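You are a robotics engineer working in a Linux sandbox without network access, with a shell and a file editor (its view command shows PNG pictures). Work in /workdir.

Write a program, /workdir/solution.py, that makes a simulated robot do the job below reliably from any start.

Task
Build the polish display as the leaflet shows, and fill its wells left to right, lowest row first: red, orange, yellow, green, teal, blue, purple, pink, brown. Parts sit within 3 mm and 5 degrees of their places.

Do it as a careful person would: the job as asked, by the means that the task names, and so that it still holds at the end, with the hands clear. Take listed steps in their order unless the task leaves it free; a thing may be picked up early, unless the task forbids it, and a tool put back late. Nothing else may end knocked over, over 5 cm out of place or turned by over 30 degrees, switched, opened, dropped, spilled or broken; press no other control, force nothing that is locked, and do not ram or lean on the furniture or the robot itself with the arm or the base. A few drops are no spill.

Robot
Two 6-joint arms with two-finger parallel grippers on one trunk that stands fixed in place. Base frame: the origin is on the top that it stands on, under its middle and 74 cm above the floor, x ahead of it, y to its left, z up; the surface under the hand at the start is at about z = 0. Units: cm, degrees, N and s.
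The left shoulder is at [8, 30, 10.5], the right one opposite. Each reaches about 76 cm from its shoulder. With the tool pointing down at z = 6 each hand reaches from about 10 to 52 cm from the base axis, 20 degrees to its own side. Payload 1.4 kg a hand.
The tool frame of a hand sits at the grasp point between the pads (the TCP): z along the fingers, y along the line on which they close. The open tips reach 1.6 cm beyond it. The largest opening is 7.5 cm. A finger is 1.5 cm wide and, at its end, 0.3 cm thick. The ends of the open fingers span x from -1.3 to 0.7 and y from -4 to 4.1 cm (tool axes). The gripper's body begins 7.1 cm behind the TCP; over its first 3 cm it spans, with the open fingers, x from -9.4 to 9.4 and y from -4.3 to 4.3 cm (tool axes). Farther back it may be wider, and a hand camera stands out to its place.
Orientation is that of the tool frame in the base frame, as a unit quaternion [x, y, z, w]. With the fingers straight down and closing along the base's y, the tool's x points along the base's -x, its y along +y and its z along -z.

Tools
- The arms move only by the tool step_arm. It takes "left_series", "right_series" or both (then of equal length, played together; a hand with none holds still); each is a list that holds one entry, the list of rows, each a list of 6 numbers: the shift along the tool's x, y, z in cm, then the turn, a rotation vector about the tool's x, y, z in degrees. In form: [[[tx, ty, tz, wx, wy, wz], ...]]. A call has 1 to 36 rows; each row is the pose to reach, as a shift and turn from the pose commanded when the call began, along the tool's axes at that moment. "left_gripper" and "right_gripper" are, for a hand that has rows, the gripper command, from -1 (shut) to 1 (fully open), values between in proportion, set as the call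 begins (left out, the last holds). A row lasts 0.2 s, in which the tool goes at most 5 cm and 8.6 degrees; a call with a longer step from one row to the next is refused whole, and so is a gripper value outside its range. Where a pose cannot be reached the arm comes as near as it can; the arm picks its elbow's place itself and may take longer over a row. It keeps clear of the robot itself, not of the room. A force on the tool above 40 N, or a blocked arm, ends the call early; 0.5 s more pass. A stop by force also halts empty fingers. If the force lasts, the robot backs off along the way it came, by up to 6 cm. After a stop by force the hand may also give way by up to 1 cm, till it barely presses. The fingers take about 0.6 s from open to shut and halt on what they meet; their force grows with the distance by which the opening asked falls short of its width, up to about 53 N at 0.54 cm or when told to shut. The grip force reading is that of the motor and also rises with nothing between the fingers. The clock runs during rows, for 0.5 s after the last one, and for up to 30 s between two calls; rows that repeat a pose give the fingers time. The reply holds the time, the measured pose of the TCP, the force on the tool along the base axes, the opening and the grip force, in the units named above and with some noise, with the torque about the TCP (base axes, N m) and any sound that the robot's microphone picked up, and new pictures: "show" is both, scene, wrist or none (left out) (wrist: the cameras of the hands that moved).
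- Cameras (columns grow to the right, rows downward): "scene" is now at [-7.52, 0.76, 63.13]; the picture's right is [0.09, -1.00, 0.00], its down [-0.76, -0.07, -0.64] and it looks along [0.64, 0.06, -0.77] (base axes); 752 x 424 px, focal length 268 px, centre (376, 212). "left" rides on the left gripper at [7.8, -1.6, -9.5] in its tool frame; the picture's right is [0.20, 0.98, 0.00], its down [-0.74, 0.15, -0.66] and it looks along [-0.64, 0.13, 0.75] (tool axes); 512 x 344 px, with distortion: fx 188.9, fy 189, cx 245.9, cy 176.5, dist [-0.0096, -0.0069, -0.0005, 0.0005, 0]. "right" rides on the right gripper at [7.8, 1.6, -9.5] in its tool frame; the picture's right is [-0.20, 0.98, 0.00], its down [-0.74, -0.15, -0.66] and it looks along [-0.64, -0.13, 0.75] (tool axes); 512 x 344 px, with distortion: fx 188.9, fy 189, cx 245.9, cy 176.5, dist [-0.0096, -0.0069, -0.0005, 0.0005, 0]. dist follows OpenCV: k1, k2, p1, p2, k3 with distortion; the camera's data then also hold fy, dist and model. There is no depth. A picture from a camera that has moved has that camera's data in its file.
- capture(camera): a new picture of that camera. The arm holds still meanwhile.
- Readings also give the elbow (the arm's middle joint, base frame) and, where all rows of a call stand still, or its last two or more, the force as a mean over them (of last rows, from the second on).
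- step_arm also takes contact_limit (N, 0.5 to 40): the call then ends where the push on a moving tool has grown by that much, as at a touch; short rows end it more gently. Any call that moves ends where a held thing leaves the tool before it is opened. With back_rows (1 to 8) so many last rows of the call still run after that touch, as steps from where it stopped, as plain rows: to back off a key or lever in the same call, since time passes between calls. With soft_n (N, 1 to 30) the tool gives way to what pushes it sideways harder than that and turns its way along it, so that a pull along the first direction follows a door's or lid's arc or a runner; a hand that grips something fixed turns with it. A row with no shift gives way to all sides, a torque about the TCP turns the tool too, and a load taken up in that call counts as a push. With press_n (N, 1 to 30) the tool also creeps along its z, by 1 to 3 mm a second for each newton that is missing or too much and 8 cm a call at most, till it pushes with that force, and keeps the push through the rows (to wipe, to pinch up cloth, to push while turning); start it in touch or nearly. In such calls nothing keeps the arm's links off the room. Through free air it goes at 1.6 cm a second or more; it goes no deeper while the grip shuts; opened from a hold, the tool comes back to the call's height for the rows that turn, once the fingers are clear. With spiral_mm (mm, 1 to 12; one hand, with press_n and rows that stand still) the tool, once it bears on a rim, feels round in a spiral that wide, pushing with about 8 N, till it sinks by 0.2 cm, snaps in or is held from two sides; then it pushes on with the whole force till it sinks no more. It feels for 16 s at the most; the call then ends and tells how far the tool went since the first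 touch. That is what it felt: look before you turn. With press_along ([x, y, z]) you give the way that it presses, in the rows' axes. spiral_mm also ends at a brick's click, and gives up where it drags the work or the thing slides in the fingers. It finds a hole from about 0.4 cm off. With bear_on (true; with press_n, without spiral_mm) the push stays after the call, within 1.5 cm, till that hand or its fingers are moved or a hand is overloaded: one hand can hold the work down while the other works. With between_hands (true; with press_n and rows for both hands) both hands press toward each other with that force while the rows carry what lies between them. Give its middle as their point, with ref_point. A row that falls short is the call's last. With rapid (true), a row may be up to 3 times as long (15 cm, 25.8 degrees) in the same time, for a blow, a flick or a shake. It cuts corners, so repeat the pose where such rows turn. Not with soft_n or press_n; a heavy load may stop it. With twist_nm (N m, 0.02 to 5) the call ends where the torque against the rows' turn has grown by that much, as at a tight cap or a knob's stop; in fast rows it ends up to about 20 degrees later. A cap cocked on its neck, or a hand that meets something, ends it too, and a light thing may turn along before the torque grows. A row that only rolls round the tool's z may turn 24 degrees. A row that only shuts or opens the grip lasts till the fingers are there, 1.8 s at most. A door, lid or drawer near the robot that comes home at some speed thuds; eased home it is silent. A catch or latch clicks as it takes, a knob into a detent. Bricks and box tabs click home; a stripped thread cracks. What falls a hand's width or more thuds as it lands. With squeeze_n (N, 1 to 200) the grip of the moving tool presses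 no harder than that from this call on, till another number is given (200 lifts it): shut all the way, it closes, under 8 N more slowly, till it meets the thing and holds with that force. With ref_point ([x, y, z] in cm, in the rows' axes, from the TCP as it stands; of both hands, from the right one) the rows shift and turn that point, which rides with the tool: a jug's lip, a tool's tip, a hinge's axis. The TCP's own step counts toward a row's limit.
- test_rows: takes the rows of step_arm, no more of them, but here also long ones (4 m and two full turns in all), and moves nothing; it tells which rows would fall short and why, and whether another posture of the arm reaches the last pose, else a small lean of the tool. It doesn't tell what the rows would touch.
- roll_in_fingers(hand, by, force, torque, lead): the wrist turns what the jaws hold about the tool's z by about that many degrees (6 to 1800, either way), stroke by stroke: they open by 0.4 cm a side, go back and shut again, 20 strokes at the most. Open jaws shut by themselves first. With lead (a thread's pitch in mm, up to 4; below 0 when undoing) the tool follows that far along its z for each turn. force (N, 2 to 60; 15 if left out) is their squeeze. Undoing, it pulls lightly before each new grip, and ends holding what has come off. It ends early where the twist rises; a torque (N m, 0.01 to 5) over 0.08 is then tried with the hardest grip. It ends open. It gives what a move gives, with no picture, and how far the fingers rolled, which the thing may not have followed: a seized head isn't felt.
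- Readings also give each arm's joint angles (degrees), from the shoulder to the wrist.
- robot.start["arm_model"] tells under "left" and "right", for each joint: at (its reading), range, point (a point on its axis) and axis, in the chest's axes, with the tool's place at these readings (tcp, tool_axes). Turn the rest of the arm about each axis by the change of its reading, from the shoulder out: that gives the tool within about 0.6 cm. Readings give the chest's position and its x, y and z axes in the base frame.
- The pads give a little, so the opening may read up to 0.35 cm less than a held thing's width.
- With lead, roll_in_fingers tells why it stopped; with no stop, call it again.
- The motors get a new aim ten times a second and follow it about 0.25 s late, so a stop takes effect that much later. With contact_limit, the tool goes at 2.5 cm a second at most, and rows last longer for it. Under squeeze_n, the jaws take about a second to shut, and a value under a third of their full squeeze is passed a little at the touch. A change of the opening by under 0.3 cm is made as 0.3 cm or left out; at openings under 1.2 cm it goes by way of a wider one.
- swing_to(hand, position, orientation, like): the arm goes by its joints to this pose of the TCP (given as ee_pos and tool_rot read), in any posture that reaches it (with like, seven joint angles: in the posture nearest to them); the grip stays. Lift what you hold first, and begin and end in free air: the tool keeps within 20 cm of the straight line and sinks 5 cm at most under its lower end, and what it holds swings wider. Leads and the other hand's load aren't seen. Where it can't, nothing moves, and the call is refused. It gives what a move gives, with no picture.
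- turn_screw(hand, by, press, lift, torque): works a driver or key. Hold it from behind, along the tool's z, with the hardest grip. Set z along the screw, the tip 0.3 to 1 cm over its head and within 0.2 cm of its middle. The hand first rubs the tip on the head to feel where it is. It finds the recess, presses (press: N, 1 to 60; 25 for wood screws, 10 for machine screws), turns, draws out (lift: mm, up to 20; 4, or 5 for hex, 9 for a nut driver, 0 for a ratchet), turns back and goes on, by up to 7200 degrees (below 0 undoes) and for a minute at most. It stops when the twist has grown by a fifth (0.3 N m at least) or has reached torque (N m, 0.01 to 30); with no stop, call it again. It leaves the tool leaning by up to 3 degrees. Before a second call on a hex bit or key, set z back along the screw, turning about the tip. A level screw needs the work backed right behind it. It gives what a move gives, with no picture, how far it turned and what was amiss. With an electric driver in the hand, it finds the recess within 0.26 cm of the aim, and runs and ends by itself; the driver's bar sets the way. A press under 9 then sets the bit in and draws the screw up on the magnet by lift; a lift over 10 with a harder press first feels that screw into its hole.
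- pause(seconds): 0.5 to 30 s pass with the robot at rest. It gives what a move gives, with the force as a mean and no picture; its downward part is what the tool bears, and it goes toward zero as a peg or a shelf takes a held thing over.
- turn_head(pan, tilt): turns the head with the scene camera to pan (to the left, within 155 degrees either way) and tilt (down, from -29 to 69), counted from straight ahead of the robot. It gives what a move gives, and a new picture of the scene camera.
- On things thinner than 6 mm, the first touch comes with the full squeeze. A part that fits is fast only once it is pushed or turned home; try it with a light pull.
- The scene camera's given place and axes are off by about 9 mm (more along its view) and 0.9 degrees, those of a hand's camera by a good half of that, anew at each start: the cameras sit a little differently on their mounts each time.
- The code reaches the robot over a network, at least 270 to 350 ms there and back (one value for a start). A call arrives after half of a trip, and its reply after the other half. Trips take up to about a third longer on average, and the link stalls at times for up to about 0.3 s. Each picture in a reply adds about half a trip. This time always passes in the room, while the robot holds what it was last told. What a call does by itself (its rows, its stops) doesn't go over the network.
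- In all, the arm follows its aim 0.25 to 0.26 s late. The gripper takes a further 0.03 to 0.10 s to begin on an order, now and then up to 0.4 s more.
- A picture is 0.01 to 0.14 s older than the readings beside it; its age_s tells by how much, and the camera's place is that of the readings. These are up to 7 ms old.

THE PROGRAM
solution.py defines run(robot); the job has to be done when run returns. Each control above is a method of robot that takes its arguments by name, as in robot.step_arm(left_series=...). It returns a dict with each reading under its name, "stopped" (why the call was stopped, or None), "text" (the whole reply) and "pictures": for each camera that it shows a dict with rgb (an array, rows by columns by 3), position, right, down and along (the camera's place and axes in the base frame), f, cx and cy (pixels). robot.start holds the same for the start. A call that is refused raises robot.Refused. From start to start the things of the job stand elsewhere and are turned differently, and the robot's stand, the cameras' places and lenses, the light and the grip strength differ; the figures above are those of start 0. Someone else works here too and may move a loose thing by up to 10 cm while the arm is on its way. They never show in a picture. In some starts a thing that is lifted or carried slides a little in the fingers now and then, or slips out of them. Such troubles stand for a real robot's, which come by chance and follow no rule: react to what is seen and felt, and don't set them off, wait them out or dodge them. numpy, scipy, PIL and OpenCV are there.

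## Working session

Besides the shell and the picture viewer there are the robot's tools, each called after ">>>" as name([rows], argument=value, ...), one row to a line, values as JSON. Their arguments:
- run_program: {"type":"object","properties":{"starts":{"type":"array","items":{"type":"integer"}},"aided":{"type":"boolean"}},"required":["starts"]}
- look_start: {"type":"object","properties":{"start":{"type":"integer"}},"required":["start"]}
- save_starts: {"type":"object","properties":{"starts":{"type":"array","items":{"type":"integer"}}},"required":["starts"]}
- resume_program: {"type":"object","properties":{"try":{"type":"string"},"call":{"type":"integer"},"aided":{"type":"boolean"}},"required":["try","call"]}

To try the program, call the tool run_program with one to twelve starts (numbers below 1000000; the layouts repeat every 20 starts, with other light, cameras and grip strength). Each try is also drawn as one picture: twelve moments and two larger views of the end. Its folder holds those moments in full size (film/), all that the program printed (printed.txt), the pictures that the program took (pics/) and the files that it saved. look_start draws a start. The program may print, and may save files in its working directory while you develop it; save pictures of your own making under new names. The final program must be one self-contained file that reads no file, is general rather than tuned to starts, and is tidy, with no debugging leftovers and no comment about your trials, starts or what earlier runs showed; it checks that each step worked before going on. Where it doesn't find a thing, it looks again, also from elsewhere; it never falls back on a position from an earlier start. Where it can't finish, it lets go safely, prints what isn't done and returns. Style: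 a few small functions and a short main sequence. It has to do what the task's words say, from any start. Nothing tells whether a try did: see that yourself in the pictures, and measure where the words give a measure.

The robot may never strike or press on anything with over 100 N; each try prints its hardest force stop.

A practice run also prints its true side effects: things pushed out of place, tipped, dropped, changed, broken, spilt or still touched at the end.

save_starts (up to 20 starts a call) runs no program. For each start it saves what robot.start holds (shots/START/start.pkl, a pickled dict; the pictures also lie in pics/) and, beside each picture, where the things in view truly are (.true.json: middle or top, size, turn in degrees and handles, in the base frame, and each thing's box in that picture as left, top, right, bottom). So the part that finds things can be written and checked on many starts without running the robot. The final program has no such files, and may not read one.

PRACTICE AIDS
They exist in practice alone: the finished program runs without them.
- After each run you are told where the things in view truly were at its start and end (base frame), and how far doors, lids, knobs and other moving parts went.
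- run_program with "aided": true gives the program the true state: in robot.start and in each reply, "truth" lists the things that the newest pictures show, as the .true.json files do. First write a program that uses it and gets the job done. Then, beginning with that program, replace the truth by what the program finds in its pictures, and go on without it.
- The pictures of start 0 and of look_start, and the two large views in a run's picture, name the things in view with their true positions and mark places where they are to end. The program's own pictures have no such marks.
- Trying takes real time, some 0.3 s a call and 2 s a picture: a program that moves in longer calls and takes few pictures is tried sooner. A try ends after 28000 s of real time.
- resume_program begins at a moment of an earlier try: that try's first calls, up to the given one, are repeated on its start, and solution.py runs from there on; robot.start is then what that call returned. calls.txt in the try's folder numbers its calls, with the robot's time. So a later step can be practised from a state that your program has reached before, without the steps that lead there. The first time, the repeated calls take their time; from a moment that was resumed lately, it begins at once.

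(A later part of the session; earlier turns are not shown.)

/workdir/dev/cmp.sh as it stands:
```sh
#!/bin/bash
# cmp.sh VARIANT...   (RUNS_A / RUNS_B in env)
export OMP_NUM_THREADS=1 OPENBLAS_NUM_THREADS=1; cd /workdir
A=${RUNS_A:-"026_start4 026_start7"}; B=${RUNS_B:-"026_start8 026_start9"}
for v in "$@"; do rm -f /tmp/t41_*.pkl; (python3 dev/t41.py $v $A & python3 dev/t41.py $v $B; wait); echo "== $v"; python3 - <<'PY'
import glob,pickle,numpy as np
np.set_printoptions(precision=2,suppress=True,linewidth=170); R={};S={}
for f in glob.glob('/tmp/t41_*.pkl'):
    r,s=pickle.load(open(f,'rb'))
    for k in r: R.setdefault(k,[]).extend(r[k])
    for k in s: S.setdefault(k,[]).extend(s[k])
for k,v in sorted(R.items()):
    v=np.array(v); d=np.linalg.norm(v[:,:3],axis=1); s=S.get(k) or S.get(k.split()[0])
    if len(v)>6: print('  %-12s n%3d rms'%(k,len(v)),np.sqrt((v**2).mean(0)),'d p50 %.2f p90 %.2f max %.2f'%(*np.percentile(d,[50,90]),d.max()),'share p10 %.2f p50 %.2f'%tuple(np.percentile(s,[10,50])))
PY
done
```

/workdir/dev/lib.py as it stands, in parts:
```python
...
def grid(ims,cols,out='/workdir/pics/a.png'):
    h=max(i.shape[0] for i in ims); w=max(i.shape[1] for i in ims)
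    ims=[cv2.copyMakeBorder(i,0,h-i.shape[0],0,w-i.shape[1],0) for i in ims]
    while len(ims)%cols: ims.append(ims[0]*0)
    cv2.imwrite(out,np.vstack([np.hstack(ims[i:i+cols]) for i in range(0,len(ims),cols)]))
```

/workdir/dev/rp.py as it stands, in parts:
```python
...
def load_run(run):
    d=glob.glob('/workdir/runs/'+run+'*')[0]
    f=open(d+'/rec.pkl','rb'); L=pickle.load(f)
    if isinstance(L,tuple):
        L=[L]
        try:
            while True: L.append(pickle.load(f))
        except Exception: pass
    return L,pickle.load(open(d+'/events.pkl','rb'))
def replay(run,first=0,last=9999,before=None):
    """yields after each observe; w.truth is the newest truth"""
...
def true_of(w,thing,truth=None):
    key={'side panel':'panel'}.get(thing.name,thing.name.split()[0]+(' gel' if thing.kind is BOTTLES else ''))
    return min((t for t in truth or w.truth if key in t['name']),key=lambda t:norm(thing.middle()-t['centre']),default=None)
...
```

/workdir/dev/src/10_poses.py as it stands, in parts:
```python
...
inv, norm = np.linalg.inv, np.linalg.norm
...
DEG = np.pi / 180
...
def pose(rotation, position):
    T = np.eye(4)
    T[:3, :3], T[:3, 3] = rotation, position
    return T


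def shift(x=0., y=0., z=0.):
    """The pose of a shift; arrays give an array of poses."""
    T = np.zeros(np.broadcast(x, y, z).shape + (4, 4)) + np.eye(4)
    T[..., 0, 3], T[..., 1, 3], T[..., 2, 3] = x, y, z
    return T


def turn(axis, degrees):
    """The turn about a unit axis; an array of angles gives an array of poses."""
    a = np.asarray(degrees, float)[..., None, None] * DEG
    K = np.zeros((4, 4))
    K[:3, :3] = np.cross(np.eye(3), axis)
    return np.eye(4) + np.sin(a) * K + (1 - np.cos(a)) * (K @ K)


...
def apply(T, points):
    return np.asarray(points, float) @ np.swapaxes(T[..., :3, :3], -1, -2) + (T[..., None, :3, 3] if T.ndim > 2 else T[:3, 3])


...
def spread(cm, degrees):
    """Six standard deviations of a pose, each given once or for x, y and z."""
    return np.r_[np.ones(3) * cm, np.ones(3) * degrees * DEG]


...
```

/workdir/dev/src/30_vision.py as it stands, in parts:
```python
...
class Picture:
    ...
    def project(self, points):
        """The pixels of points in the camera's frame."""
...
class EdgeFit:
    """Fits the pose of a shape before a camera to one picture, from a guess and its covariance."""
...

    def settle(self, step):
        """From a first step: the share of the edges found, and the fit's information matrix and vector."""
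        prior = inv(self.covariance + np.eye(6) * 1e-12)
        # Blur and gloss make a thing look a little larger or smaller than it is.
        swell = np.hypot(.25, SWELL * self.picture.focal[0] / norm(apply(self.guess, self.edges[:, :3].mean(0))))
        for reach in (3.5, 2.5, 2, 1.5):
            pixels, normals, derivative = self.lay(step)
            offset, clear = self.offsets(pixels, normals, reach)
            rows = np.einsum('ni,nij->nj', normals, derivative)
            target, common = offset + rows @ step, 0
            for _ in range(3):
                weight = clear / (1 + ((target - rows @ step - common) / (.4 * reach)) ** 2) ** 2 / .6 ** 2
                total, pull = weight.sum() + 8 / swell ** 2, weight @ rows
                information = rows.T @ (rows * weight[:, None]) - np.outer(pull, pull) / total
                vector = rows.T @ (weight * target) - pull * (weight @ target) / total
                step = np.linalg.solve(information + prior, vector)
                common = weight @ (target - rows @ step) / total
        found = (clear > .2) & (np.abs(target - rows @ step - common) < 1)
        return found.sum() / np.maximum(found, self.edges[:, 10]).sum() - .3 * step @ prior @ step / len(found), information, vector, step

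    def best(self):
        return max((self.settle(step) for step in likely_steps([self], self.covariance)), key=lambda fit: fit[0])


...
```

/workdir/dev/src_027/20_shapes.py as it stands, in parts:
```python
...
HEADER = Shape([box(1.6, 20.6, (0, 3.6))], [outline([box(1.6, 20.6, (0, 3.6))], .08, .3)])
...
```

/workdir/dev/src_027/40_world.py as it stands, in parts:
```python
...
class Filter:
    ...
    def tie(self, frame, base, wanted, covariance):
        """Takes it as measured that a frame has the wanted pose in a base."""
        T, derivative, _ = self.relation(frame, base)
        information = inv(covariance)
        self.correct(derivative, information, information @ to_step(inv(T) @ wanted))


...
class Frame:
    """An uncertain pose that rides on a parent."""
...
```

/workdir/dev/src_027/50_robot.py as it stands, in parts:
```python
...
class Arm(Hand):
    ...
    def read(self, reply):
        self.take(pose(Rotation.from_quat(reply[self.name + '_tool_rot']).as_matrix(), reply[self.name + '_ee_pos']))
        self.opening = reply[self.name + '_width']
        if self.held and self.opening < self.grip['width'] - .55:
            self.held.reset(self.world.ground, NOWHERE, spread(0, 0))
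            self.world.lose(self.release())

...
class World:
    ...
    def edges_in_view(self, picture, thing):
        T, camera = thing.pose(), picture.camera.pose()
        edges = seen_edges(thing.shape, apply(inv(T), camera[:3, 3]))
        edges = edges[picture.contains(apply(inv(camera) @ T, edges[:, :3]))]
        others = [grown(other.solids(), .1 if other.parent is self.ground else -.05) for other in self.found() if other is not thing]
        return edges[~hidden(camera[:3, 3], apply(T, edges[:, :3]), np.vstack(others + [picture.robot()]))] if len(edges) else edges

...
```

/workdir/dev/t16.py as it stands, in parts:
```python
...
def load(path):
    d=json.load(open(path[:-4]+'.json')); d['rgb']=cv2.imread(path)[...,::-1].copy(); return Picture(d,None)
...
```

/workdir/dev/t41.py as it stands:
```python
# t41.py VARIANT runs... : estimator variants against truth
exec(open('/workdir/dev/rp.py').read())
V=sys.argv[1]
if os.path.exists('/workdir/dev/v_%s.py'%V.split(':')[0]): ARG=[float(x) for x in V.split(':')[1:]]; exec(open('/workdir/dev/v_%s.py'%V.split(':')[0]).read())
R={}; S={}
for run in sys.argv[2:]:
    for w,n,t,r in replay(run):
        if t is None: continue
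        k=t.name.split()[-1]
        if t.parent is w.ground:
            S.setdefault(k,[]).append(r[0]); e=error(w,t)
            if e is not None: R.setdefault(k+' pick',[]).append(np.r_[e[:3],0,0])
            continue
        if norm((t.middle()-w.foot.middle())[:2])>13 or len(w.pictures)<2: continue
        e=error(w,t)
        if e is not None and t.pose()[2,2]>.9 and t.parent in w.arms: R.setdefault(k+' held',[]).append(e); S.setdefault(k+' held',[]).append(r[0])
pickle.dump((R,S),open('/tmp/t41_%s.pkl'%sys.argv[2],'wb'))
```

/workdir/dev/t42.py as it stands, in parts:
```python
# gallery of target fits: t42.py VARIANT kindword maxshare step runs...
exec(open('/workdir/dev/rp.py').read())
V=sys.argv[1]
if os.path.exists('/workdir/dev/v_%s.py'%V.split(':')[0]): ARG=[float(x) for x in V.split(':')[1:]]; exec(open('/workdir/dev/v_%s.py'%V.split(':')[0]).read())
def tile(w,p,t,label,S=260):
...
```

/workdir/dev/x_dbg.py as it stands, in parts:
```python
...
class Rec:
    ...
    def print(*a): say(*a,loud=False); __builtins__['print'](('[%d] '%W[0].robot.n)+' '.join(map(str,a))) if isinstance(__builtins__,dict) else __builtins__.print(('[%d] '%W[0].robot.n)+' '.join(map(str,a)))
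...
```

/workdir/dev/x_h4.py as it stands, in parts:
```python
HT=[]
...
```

>>> resume_program(try="026_start9", call=451, aided=true)

```text
start 9: the program ran to its end; ended at 1744 s after 151 calls; force stops 0; side effects: riser sign is still touched; picture: runs/036_start9/film.png
truly, at the start (base frame, cm): marble display foot middle [37.5, 15.7, 0.9], turned -90.0 degrees; stepped side panel middle [33.7, 53.1, 11.0], turned -86.0 degrees; stepped side panel middle [34.1, 47.7, 11.0], turned -86.0 degrees; white display shelf middle [35.2, 32.6, 1.6], turned 4.0 degrees; square red gel bottle middle [54.8, -11.4, 1.3], turned -75.0 degrees; square orange gel bottle middle [32.1, -25.4, 4.0], turned -90.0 degrees; square yellow gel bottle middle [48.9, -27.6, 4.0], turned 72.0 degrees; white display shelf middle [37.3, -5.0, 1.6], turned 0.0 degrees; square green gel bottle middle [42.5, -25.4, 4.0], turned -90.0 degrees; square teal gel bottle middle [12.9, -18.0, 3.2], turned 156.0 degrees; square blue gel bottle middle [42.5, -19.2, 4.0], turned -90.0 degrees; white display shelf middle [37.3, -12.2, 1.6], turned 0.0 degrees; square purple gel bottle middle [37.3, -25.4, 4.0], turned -90.0 degrees; square pink gel bottle middle [32.1, -19.2, 4.0], turned -90.0 degrees; square brown gel bottle middle [15.3, -11.3, 3.2], turned -85.0 degrees; gold front rail middle [34.8, 38.1, 1.7], turned 4.0 degrees
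truly, at the end (base frame, cm): marble display foot middle [37.5, 15.7, 0.9], turned -90.0 degrees; stepped side panel middle [37.5, 6.9, 10.6], turned -90.0 degrees; stepped side panel middle [37.6, 24.5, 10.6], turned -90.0 degrees; white display shelf middle [42.6, 15.7, 11.8], turned -90.0 degrees; square red gel bottle middle [32.6, 20.9, 7.8], turned 0.0 degrees; square orange gel bottle middle [32.6, 15.7, 7.8], turned 0.0 degrees; square yellow gel bottle middle [32.6, 10.5, 7.8], turned -179.0 degrees; white display shelf middle [37.6, 15.7, 8.3], turned -90.0 degrees; square green gel bottle middle [37.6, 20.9, 11.3], turned -90.0 degrees; square teal gel bottle middle [37.6, 15.7, 11.3], turned -90.0 degrees; square blue gel bottle middle [37.6, 10.5, 11.3], turned -90.0 degrees; white display shelf middle [32.6, 15.7, 4.8], turned 90.0 degrees; square purple gel bottle middle [42.6, 20.8, 14.8], turned 0.0 degrees; square pink gel bottle middle [42.6, 15.6, 14.8], turned -1.0 degrees; square brown gel bottle middle [42.6, 10.4, 14.8], turned 0.0 degrees; pink header sign middle [45.1, 15.4, 23.7], turned -86.0 degrees
[1] [1] wrist [  0.04 -18.44  14.57] 1.6/60@(0.0,-6.1,2.5)
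[130] loop ii+ iT- io- ii- iT- ii- iT- ii- iT- ii-
```

```bash
cd /workdir; cat > dev/t51.py <<'EOF'
# t51.py VARIANT[+VARIANT] run: header estimate vs truth
exec(open('/workdir/dev/rp.py').read())
for V in sys.argv[1].split('+'):
    if os.path.exists('/workdir/dev/v_%s.py'%V.split(':')[0]): ARG=[float(x) for x in V.split(':')[1:]]; exec(open('/workdir/dev/v_%s.py'%V.split(':')[0]).read())
run=sys.argv[2]; HT=pickle.load(open(glob.glob('/workdir/runs/'+run+'*')[0]+'/ht.pkl','rb')); est={}
for w,n,t,r in replay(run):
    if t is not None: est[n]=(inv(w.foot.pose())@t.pose(),r[0])
f=true_of(w,w.foot,w.L[0][2]['truth']); F=shift(*f['centre'])@turn(Z,f['yaw']+90)@shift(z=-.9); R={'free':[],'pressed':[]}
for n,k,t in HT:
    if not t: continue
    E,share=est[max(m for m in est if m<=n)]; d=apply(E,(0,0,1.8))-apply(inv(F),t[0]['centre']); yaw=(np.degrees(np.arctan2(-E[0,1],E[1,1]))-(t[0]['yaw']-f['yaw'])+90)%180-90
    R[k].append(np.r_[d,yaw,d[0]-8.8*yaw*DEG,np.degrees(np.arccos(E[2,2]))-t[0]['tilt'],share])
print(sys.argv[1])
for k,v in R.items(): v=np.array(v); print('  %-8s mean'%k,v.mean(0).round(2),'far x',v[:,4].round(1))
EOF
cat > dev/v_soft.py <<'EOF'
_settle=EdgeFit.settle
def _s(self,step,N=ARG[0]):
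    share,information,vector,step=_settle(self,step); k=1/(1+len(self.edges)/N)
    return share,information*k,vector*k,step
EdgeFit.settle=_s
EOF
cat > dev/v_matt.py <<'EOF'
HEADER.edges[:,15]=0
EOF
export OMP_NUM_THREADS=1 OPENBLAS_NUM_THREADS=1; (python3 dev/t51.py base 036; python3 dev/t51.py soft:40 036) > /tmp/a.txt & (python3 dev/t51.py matt 036; python3 dev/t51.py matt+soft:40 036) > /tmp/b.txt; wait; cat /tmp/a.txt /tmp/b.txt
```

```text
base
  free     mean [ 0.67  0.16 -0.05 -3.55  1.22 -1.9   0.86] far x [0.3 0.7 1.1 1.4 1.4 1.4 1.4 1.5 1.7 1.3]
  pressed  mean [ 0.56  0.19 -0.18 -3.1   1.04  0.67  0.85] far x [0.3 0.6 0.7 1.3 1.4 1.2 1.4 1.1 1.4 0.9]
soft:40
  free     mean [ 0.44  0.16 -0.04 -2.31  0.8  -0.65  0.86] far x [0.1 0.3 0.6 0.9 0.9 1.  1.  1.2 1.2 0.9]
  pressed  mean [ 0.36  0.2  -0.12 -1.99  0.66 -0.52  0.87] far x [0.  0.1 0.4 0.8 0.8 0.9 1.  0.8 0.9 0.8]
matt
  free     mean [ 0.25  0.14  0.01 -1.22  0.44 -0.81  0.82] far x [-0.   0.5  1.3  2.2 -0.2 -0.2  0.1  0.1  0.6 -0. ]
  pressed  mean [ 0.37  0.22 -0.15 -2.15  0.7  -0.81  0.8 ] far x [ 0.4  1.1  1.3  2.1 -0.1  0.3  0.1  1.1  0.3  0.4]
matt+soft:40
  free     mean [ 0.35  0.11  0.01 -1.91  0.64 -0.82  0.82] far x [0.  0.1 0.1 0.3 0.3 0.3 1.2 1.4 1.4 1.3]
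  pressed  mean [ 0.34  0.21 -0.18 -1.98  0.64 -0.71  0.81] far x [ 0.   0.  -0.   0.2  0.1  1.   1.3  1.1  1.3  1.3]
```

```bash
cd /workdir; cat > dev/t52.py <<'EOF'
exec(open('/workdir/dev/rp.py').read())
run='036'; HT=pickle.load(open(glob.glob('/workdir/runs/'+run+'*')[0]+'/ht.pkl','rb')); ims=[]; want=[int(a) for a in sys.argv[1:]]; looks=[]
for w,n,t,r in replay(run,0,max(want)):
    if n in want:
        for a,p in w.pictures.items():
            im=cv2.resize((255*(np.clip(p.rgb[...,::-1],0,255)/255.)**.75).astype(np.uint8),None,fx=5,fy=5,interpolation=cv2.INTER_CUBIC)
            C=inv(a.camera.pose())@t.pose(); E=w.edges_in_view(p,t); px=p.project(apply(C,E[:,:3]))
            for q,s in zip(px,E[:,10]): cv2.circle(im,tuple(int(round(v*16)) for v in (q+.5)*5-.5),20,(0,0,255) if s>.5 else (255,0,0),-1,cv2.LINE_AA,4)
            c=((px.min(0)+px.max(0))/2*5).astype(int); ims.append(cv2.rotate(cv2.getRectSubPix(im,(800,800),(float(c[0]),float(c[1]))),cv2.ROTATE_180))
            print(n,a.name,'eye',inv(C)[:3,3].round(1),len(E))
print([(n,k) for n,k,t in HT]); grid(ims,2)
EOF
grep "target" runs/036_start9/log.txt | cut -c1-6 | tr '\n' ' '; python3 dev/t52.py 12 52
```

```text
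[7]    [9]    [11]   [15]   [19]   [21]   [23]   [27]   [31]   [33]   [35]   [39]   [43]   [45]   [47]   [51]   [55]   [57]   [59]   [61]   [65]   [69]   [71]   [73]   [75]   [77]   [81]   [85]   [87]   [89]   [91]   [95]   [99]   [101]  [105]  [109]  [111]  [113]  [117]  [121]  [123]  [125]  [129]  [(11, 'free'), (15, 'pressed'), (23, 'free'), (27, 'pressed'), (35, 'free'), (39, 'pressed'), (47, 'free'), (51, 'pressed'), (61, 'free'), (65, 'pressed'), (77, 'free'), (81, 'pressed'), (91, 'free'), (95, 'pressed'), (101, 'free'), (105, 'pressed'), (113, 'free'), (117, 'pressed'), (125, 'free'), (129, 'pressed')]Traceback (most recent call last):
  File "/workdir/dev/t52.py", line 11, in <module>
    print([(n,k) for n,k,t in HT]); grid(ims,2)
                                    ~~~~^^^^^^^
  File "<string>", line 16, in grid
ValueError: max() iterable argument is empty
```

```bash
cd /workdir; python3 dev/t52.py 11 47 | head -4
```

```text
11 left eye [-27.4   8.2   6.7] 134
11 right eye [ -1.3 -19.3  -0.2] 32
47 left eye [-26.7   8.4   7.3] 182
47 right eye [ -0.8 -19.4  -0.4] 32
```

View /workdir/pics/a.png

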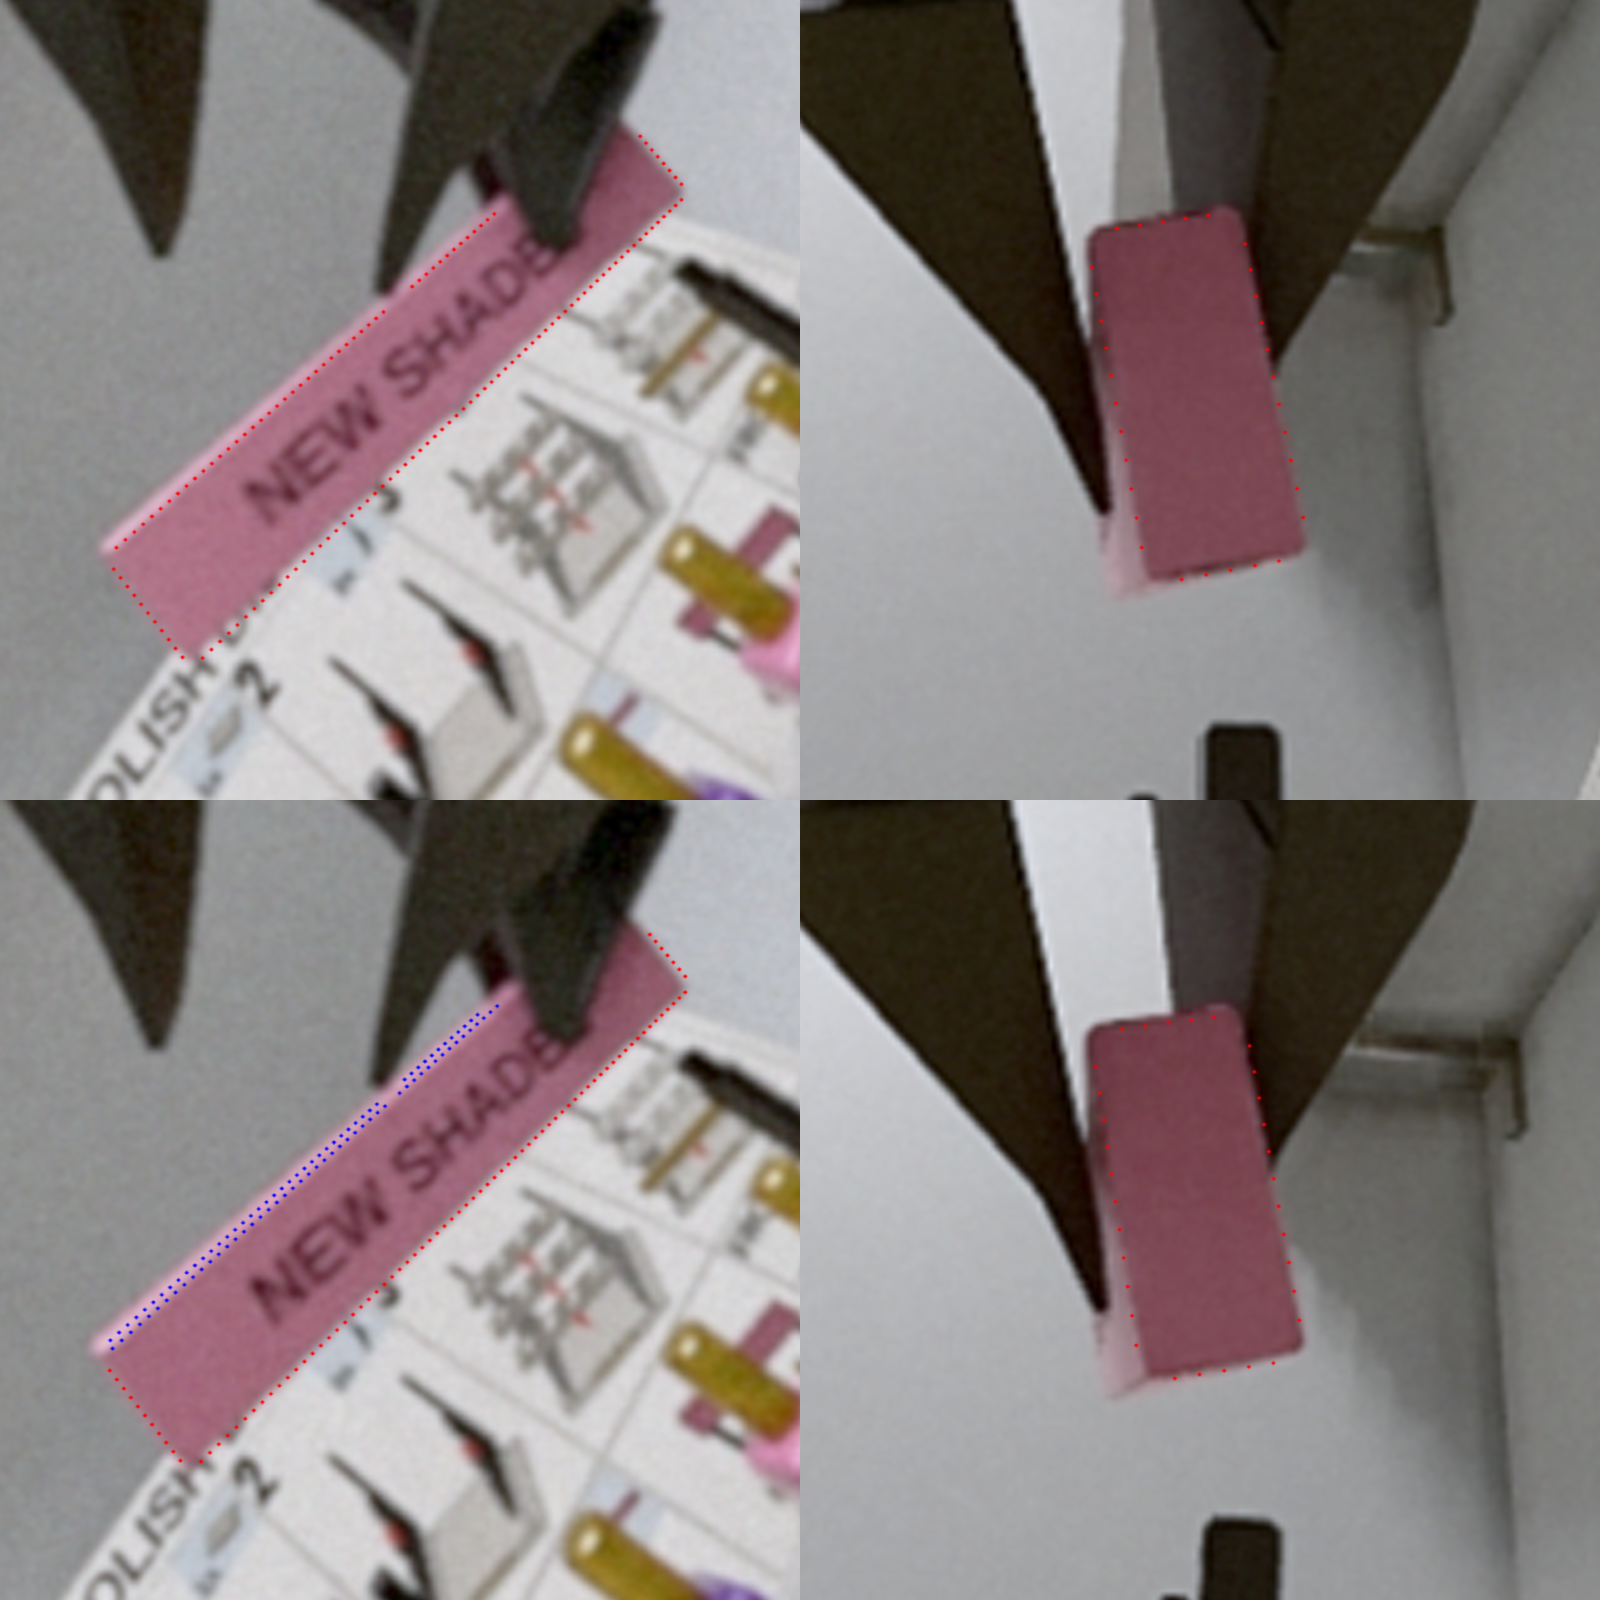

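```bash
cd /workdir; sed -i 's/^V=sys.argv\[1\]$/for V in sys.argv[1].split("+"):/; s/^if os.path.exists/    if os.path.exists/' dev/t41.py
cat > dev/v_sure.py <<'EOF'
_offs=EdgeFit.offsets
import inspect
_src=open('/workdir/dev/src/30_vision.py').read(); _a=_src.index('    def settle('); _b=_src.index('    def best(')
_body=_src[_a:_b].replace("weight = clear / (1","weight = clear * np.where(self.edges[:,10]<1,%f,1) / (1"%ARG[0])
exec('class _T:\n'+_body); EdgeFit.settle=_T.settle
EOF
cat > dev/v_tie.py <<'EOF'
_lo=Frame.loosen
def _l(self,dev,axes=None,S=ARG[0]):
    if np.allclose(dev,spread((.2,.03,.2),(.5,2,.5))) and self.parent.grip['flat']:
        arm=self.parent; _lo(self,spread((.2,.05,.2),(1,2,1)),axes); self.filter.tie(arm,self,arm.grip['pose'],np.diag(spread((9,.06,9),(S,90,S))**2))
    else: _lo(self,dev,axes)
Frame.loosen=_l
EOF
cat > dev/v_slide.py <<'EOF'
SLIDES=spread((.3,.15,.3),(1,3,1)),SLIDES[1]
EOF
cat > dev/h.sh <<'EOF'
#!/bin/bash
export OMP_NUM_THREADS=1 OPENBLAS_NUM_THREADS=1; cd /workdir; R=$1; shift
printf "%s\n" "$@" | xargs -P2 -I{} sh -c "python3 dev/t51.py {} $R > /tmp/h_{}.txt 2>&1"; for v in "$@"; do cat /tmp/h_$v.txt; done
EOF
chmod +x dev/h.sh; dev/h.sh 036 tie:.4 sure:.1 sure:.1+soft:25+tie:.4 sure:.1+soft:25+tie:.4+slide matt+soft:25+tie:.4+slide sure:.03+soft:12+tie:.3+slide
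```

```text
tie:.4
  free     mean [ 0.19  0.16 -0.03 -0.69  0.29 -0.28  0.86] far x [0.2 0.3 0.3 0.5 0.1 0.4 0.4 0.4 0.2 0.3]
  pressed  mean [ 0.2   0.18 -0.1  -1.14  0.37  1.02  0.85] far x [0.2 0.2 0.3 0.5 0.3 0.6 0.5 0.2 0.3 0.5]
sure:.1
  free     mean [ 0.52  0.15 -0.01 -2.65  0.93 -0.4   0.86] far x [0.3 0.5 0.9 1.1 1.  1.1 1.1 1.2 1.1 0.9]
  pressed  mean [ 0.4   0.2  -0.11 -2.09  0.72 -0.26  0.85] far x [0.2 0.5 0.6 0.9 0.8 0.9 1.  0.8 0.9 0.7]
sure:.1+soft:25+tie:.4
  free     mean [ 0.02  0.14 -0.01  0.14 -0.   -0.21  0.84] far x [-0.  -0.  -0.   0.1 -0.1  0.  -0.1  0.1  0.1 -0. ]
  pressed  mean [-0.06  0.2  -0.01  0.42 -0.13  0.15  0.83] far x [-0.1 -0.2 -0.2 -0.1 -0.2 -0.1 -0.  -0.2 -0.1 -0.1]
sure:.1+soft:25+tie:.4+slide
  free     mean [ 0.02  0.14 -0.01  0.14 -0.   -0.21  0.84] far x [-0.  -0.  -0.   0.1 -0.1  0.  -0.1  0.1  0.1 -0. ]
  pressed  mean [-0.06  0.2  -0.01  0.42 -0.13  0.15  0.83] far x [-0.1 -0.2 -0.2 -0.1 -0.2 -0.1 -0.  -0.2 -0.1 -0.1]
matt+soft:25+tie:.4+slide
  free     mean [ 0.01  0.12  0.02  0.1  -0.01 -0.42  0.83] far x [ 0.  -0.1 -0.   0.1 -0.  -0.1 -0.1  0.1  0.1 -0.1]
  pressed  mean [-0.02  0.2  -0.08  0.13 -0.04 -0.37  0.79] far x [ 0.1 -0.1 -0.1 -0.1 -0.1 -0.1  0.1 -0.1  0.1  0. ]
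sure:.03+soft:12+tie:.3+slide
  free     mean [ 0.02  0.15 -0.01  0.14 -0.   -0.23  0.83] far x [-0.  -0.1 -0.   0.1 -0.1  0.  -0.1  0.1  0.1 -0.1]
  pressed  mean [-0.04  0.2  -0.01  0.3  -0.09  0.13  0.82] far x [-0.1 -0.2 -0.1 -0.1 -0.1 -0.1  0.1 -0.1 -0.  -0.1]
```

```bash
cd /workdir; dev/cmp.sh base sure:.1+soft:25+tie:.4+slide sure:.1+soft:60+tie:.4+slide
```

```text
== base
  bottle held  n150 rms [0.11 0.09 0.14 1.33 1.38] d p50 0.12 p90 0.22 max 0.82 share p10 0.49 p50 0.65
  bottle pick  n144 rms [0.3  0.16 0.11 0.   0.  ] d p50 0.25 p90 0.50 max 1.25 share p10 0.44 p50 0.66
  panel held   n 38 rms [0.09 0.11 0.06 0.71 0.49] d p50 0.14 p90 0.21 max 0.22 share p10 0.68 p50 0.78
  panel pick   n 29 rms [0.21 0.08 0.1  0.   0.  ] d p50 0.23 p90 0.36 max 0.38 share p10 0.68 p50 0.78
  rail held    n 16 rms [0.06 0.11 0.16 0.31 1.08] d p50 0.19 p90 0.28 max 0.36 share p10 0.55 p50 0.81
  rail pick    n 14 rms [0.13 0.04 0.01 0.   0.  ] d p50 0.14 p90 0.15 max 0.15 share p10 0.65 p50 0.81
  shelf held   n 53 rms [0.06 0.08 0.05 0.44 0.51] d p50 0.09 p90 0.15 max 0.24 share p10 0.67 p50 0.80
  shelf pick   n 39 rms [0.15 0.04 0.08 0.   0.  ] d p50 0.14 p90 0.26 max 0.29 share p10 0.72 p50 0.87
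== sure:.1+soft:25+tie:.4+slide
  bottle held  n150 rms [0.08 0.07 0.07 1.24 1.38] d p50 0.10 p90 0.19 max 0.35 share p10 0.48 p50 0.66
  bottle pick  n144 rms [0.26 0.13 0.11 0.   0.  ] d p50 0.25 p90 0.38 max 1.25 share p10 0.44 p50 0.67
  panel held   n 38 rms [0.09 0.07 0.07 0.62 0.46] d p50 0.12 p90 0.18 max 0.35 share p10 0.68 p50 0.76
  panel pick   n 29 rms [0.16 0.06 0.09 0.   0.  ] d p50 0.17 p90 0.28 max 0.31 share p10 0.71 p50 0.76
  rail held    n 16 rms [0.05 0.12 0.14 0.37 1.12] d p50 0.16 p90 0.28 max 0.35 share p10 0.54 p50 0.80
  rail pick    n 14 rms [0.16 0.07 0.03 0.   0.  ] d p50 0.16 p90 0.22 max 0.24 share p10 0.64 p50 0.80
  shelf held   n 53 rms [0.06 0.07 0.05 0.46 0.55] d p50 0.09 p90 0.16 max 0.22 share p10 0.68 p50 0.80
  shelf pick   n 42 rms [0.15 0.04 0.06 0.   0.  ] d p50 0.14 p90 0.24 max 0.29 share p10 0.78 p50 0.88
== sure:.1+soft:60+tie:.4+slide
  bottle held  n150 rms [0.08 0.08 0.07 1.24 1.62] d p50 0.10 p90 0.19 max 0.37 share p10 0.48 p50 0.66
  bottle pick  n144 rms [0.24 0.12 0.09 0.   0.  ] d p50 0.26 p90 0.36 max 0.87 share p10 0.44 p50 0.67
  panel held   n 38 rms [0.09 0.08 0.06 0.64 0.39] d p50 0.12 p90 0.18 max 0.27 share p10 0.67 p50 0.77
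  panel pick   n 29 rms [0.15 0.06 0.09 0.   0.  ] d p50 0.13 p90 0.28 max 0.32 share p10 0.71 p50 0.76
  rail held    n 16 rms [0.06 0.12 0.15 0.36 1.11] d p50 0.17 p90 0.28 max 0.36 share p10 0.55 p50 0.80
  rail pick    n 14 rms [0.16 0.06 0.03 0.   0.  ] d p50 0.16 p90 0.20 max 0.22 share p10 0.64 p50 0.80
  shelf held   n 53 rms [0.06 0.07 0.05 0.44 0.54] d p50 0.09 p90 0.15 max 0.21 share p10 0.67 p50 0.80
  shelf pick   n 41 rms [0.15 0.04 0.06 0.   0.  ] d p50 0.14 p90 0.25 max 0.29 share p10 0.78 p50 0.87
```

```bash
cd /workdir && ls dev dev/src && wc -l dev/src/*
```

```text
dev:
all.sh
base.py
build.sh
cal_004_start0.pkl
cal_004_start3.pkl
cmp.sh
data.py
dump.py
e1.py
e2.py
e3.py
e4.py
ed.py
fake.py
fit0.py
h.sh
kin.py
lib.py
replay.py
rp.py
sh.py
sheet.py
src
src_025
src_027
src_v1
state.py
t1.py
t10.py
t11.py
t12.py
t13.py
t14.py
t15.py
t16.py
t17.py
t18.py
t2.py
t20.py
t21.py
t22.py
t23.py
t24.py
t25.py
t26.py
t27.py
t28.py
t29.py
t3.py
t30.py
t31.py
t32.py
t33.py
t34.py
t35.py
t36.py
t37.py
t4.py
t40.py
t41.py
t42.py
t5.py
t50.py
t51.py
t52.py
t6.py
t7.py
t8.py
t9.py
v_both.py
v_drop.py
v_matt.py
v_slide.py
v_soft.py
v_sure.py
v_tie.py
v_wide.py
why.py
x1.py
x2.py
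x3.py
x4.py
x5.py
x6.py
x7.py
x_common.py
x_dbg.py
x_h1.py
x_h2.py
x_h3.py
x_h4.py
x_panels.py
x_rec.py
x_res.py
x_resume.py
x_survey.py

dev/src:
10_poses.py
20_shapes.py
25_kinds.py
30_vision.py
40_world.py
50_robot.py
60_plan.py
65_grips.py
70_skills.py
80_search.py
90_main.py
  125 dev/src/10_poses.py
  150 dev/src/20_shapes.py
   95 dev/src/25_kinds.py
  203 dev/src/30_vision.py
  204 dev/src/40_world.py
  229 dev/src/50_robot.py
  153 dev/src/60_plan.py
  127 dev/src/65_grips.py
  198 dev/src/70_skills.py
  180 dev/src/80_search.py
   63 dev/src/90_main.py
 1727 total
```

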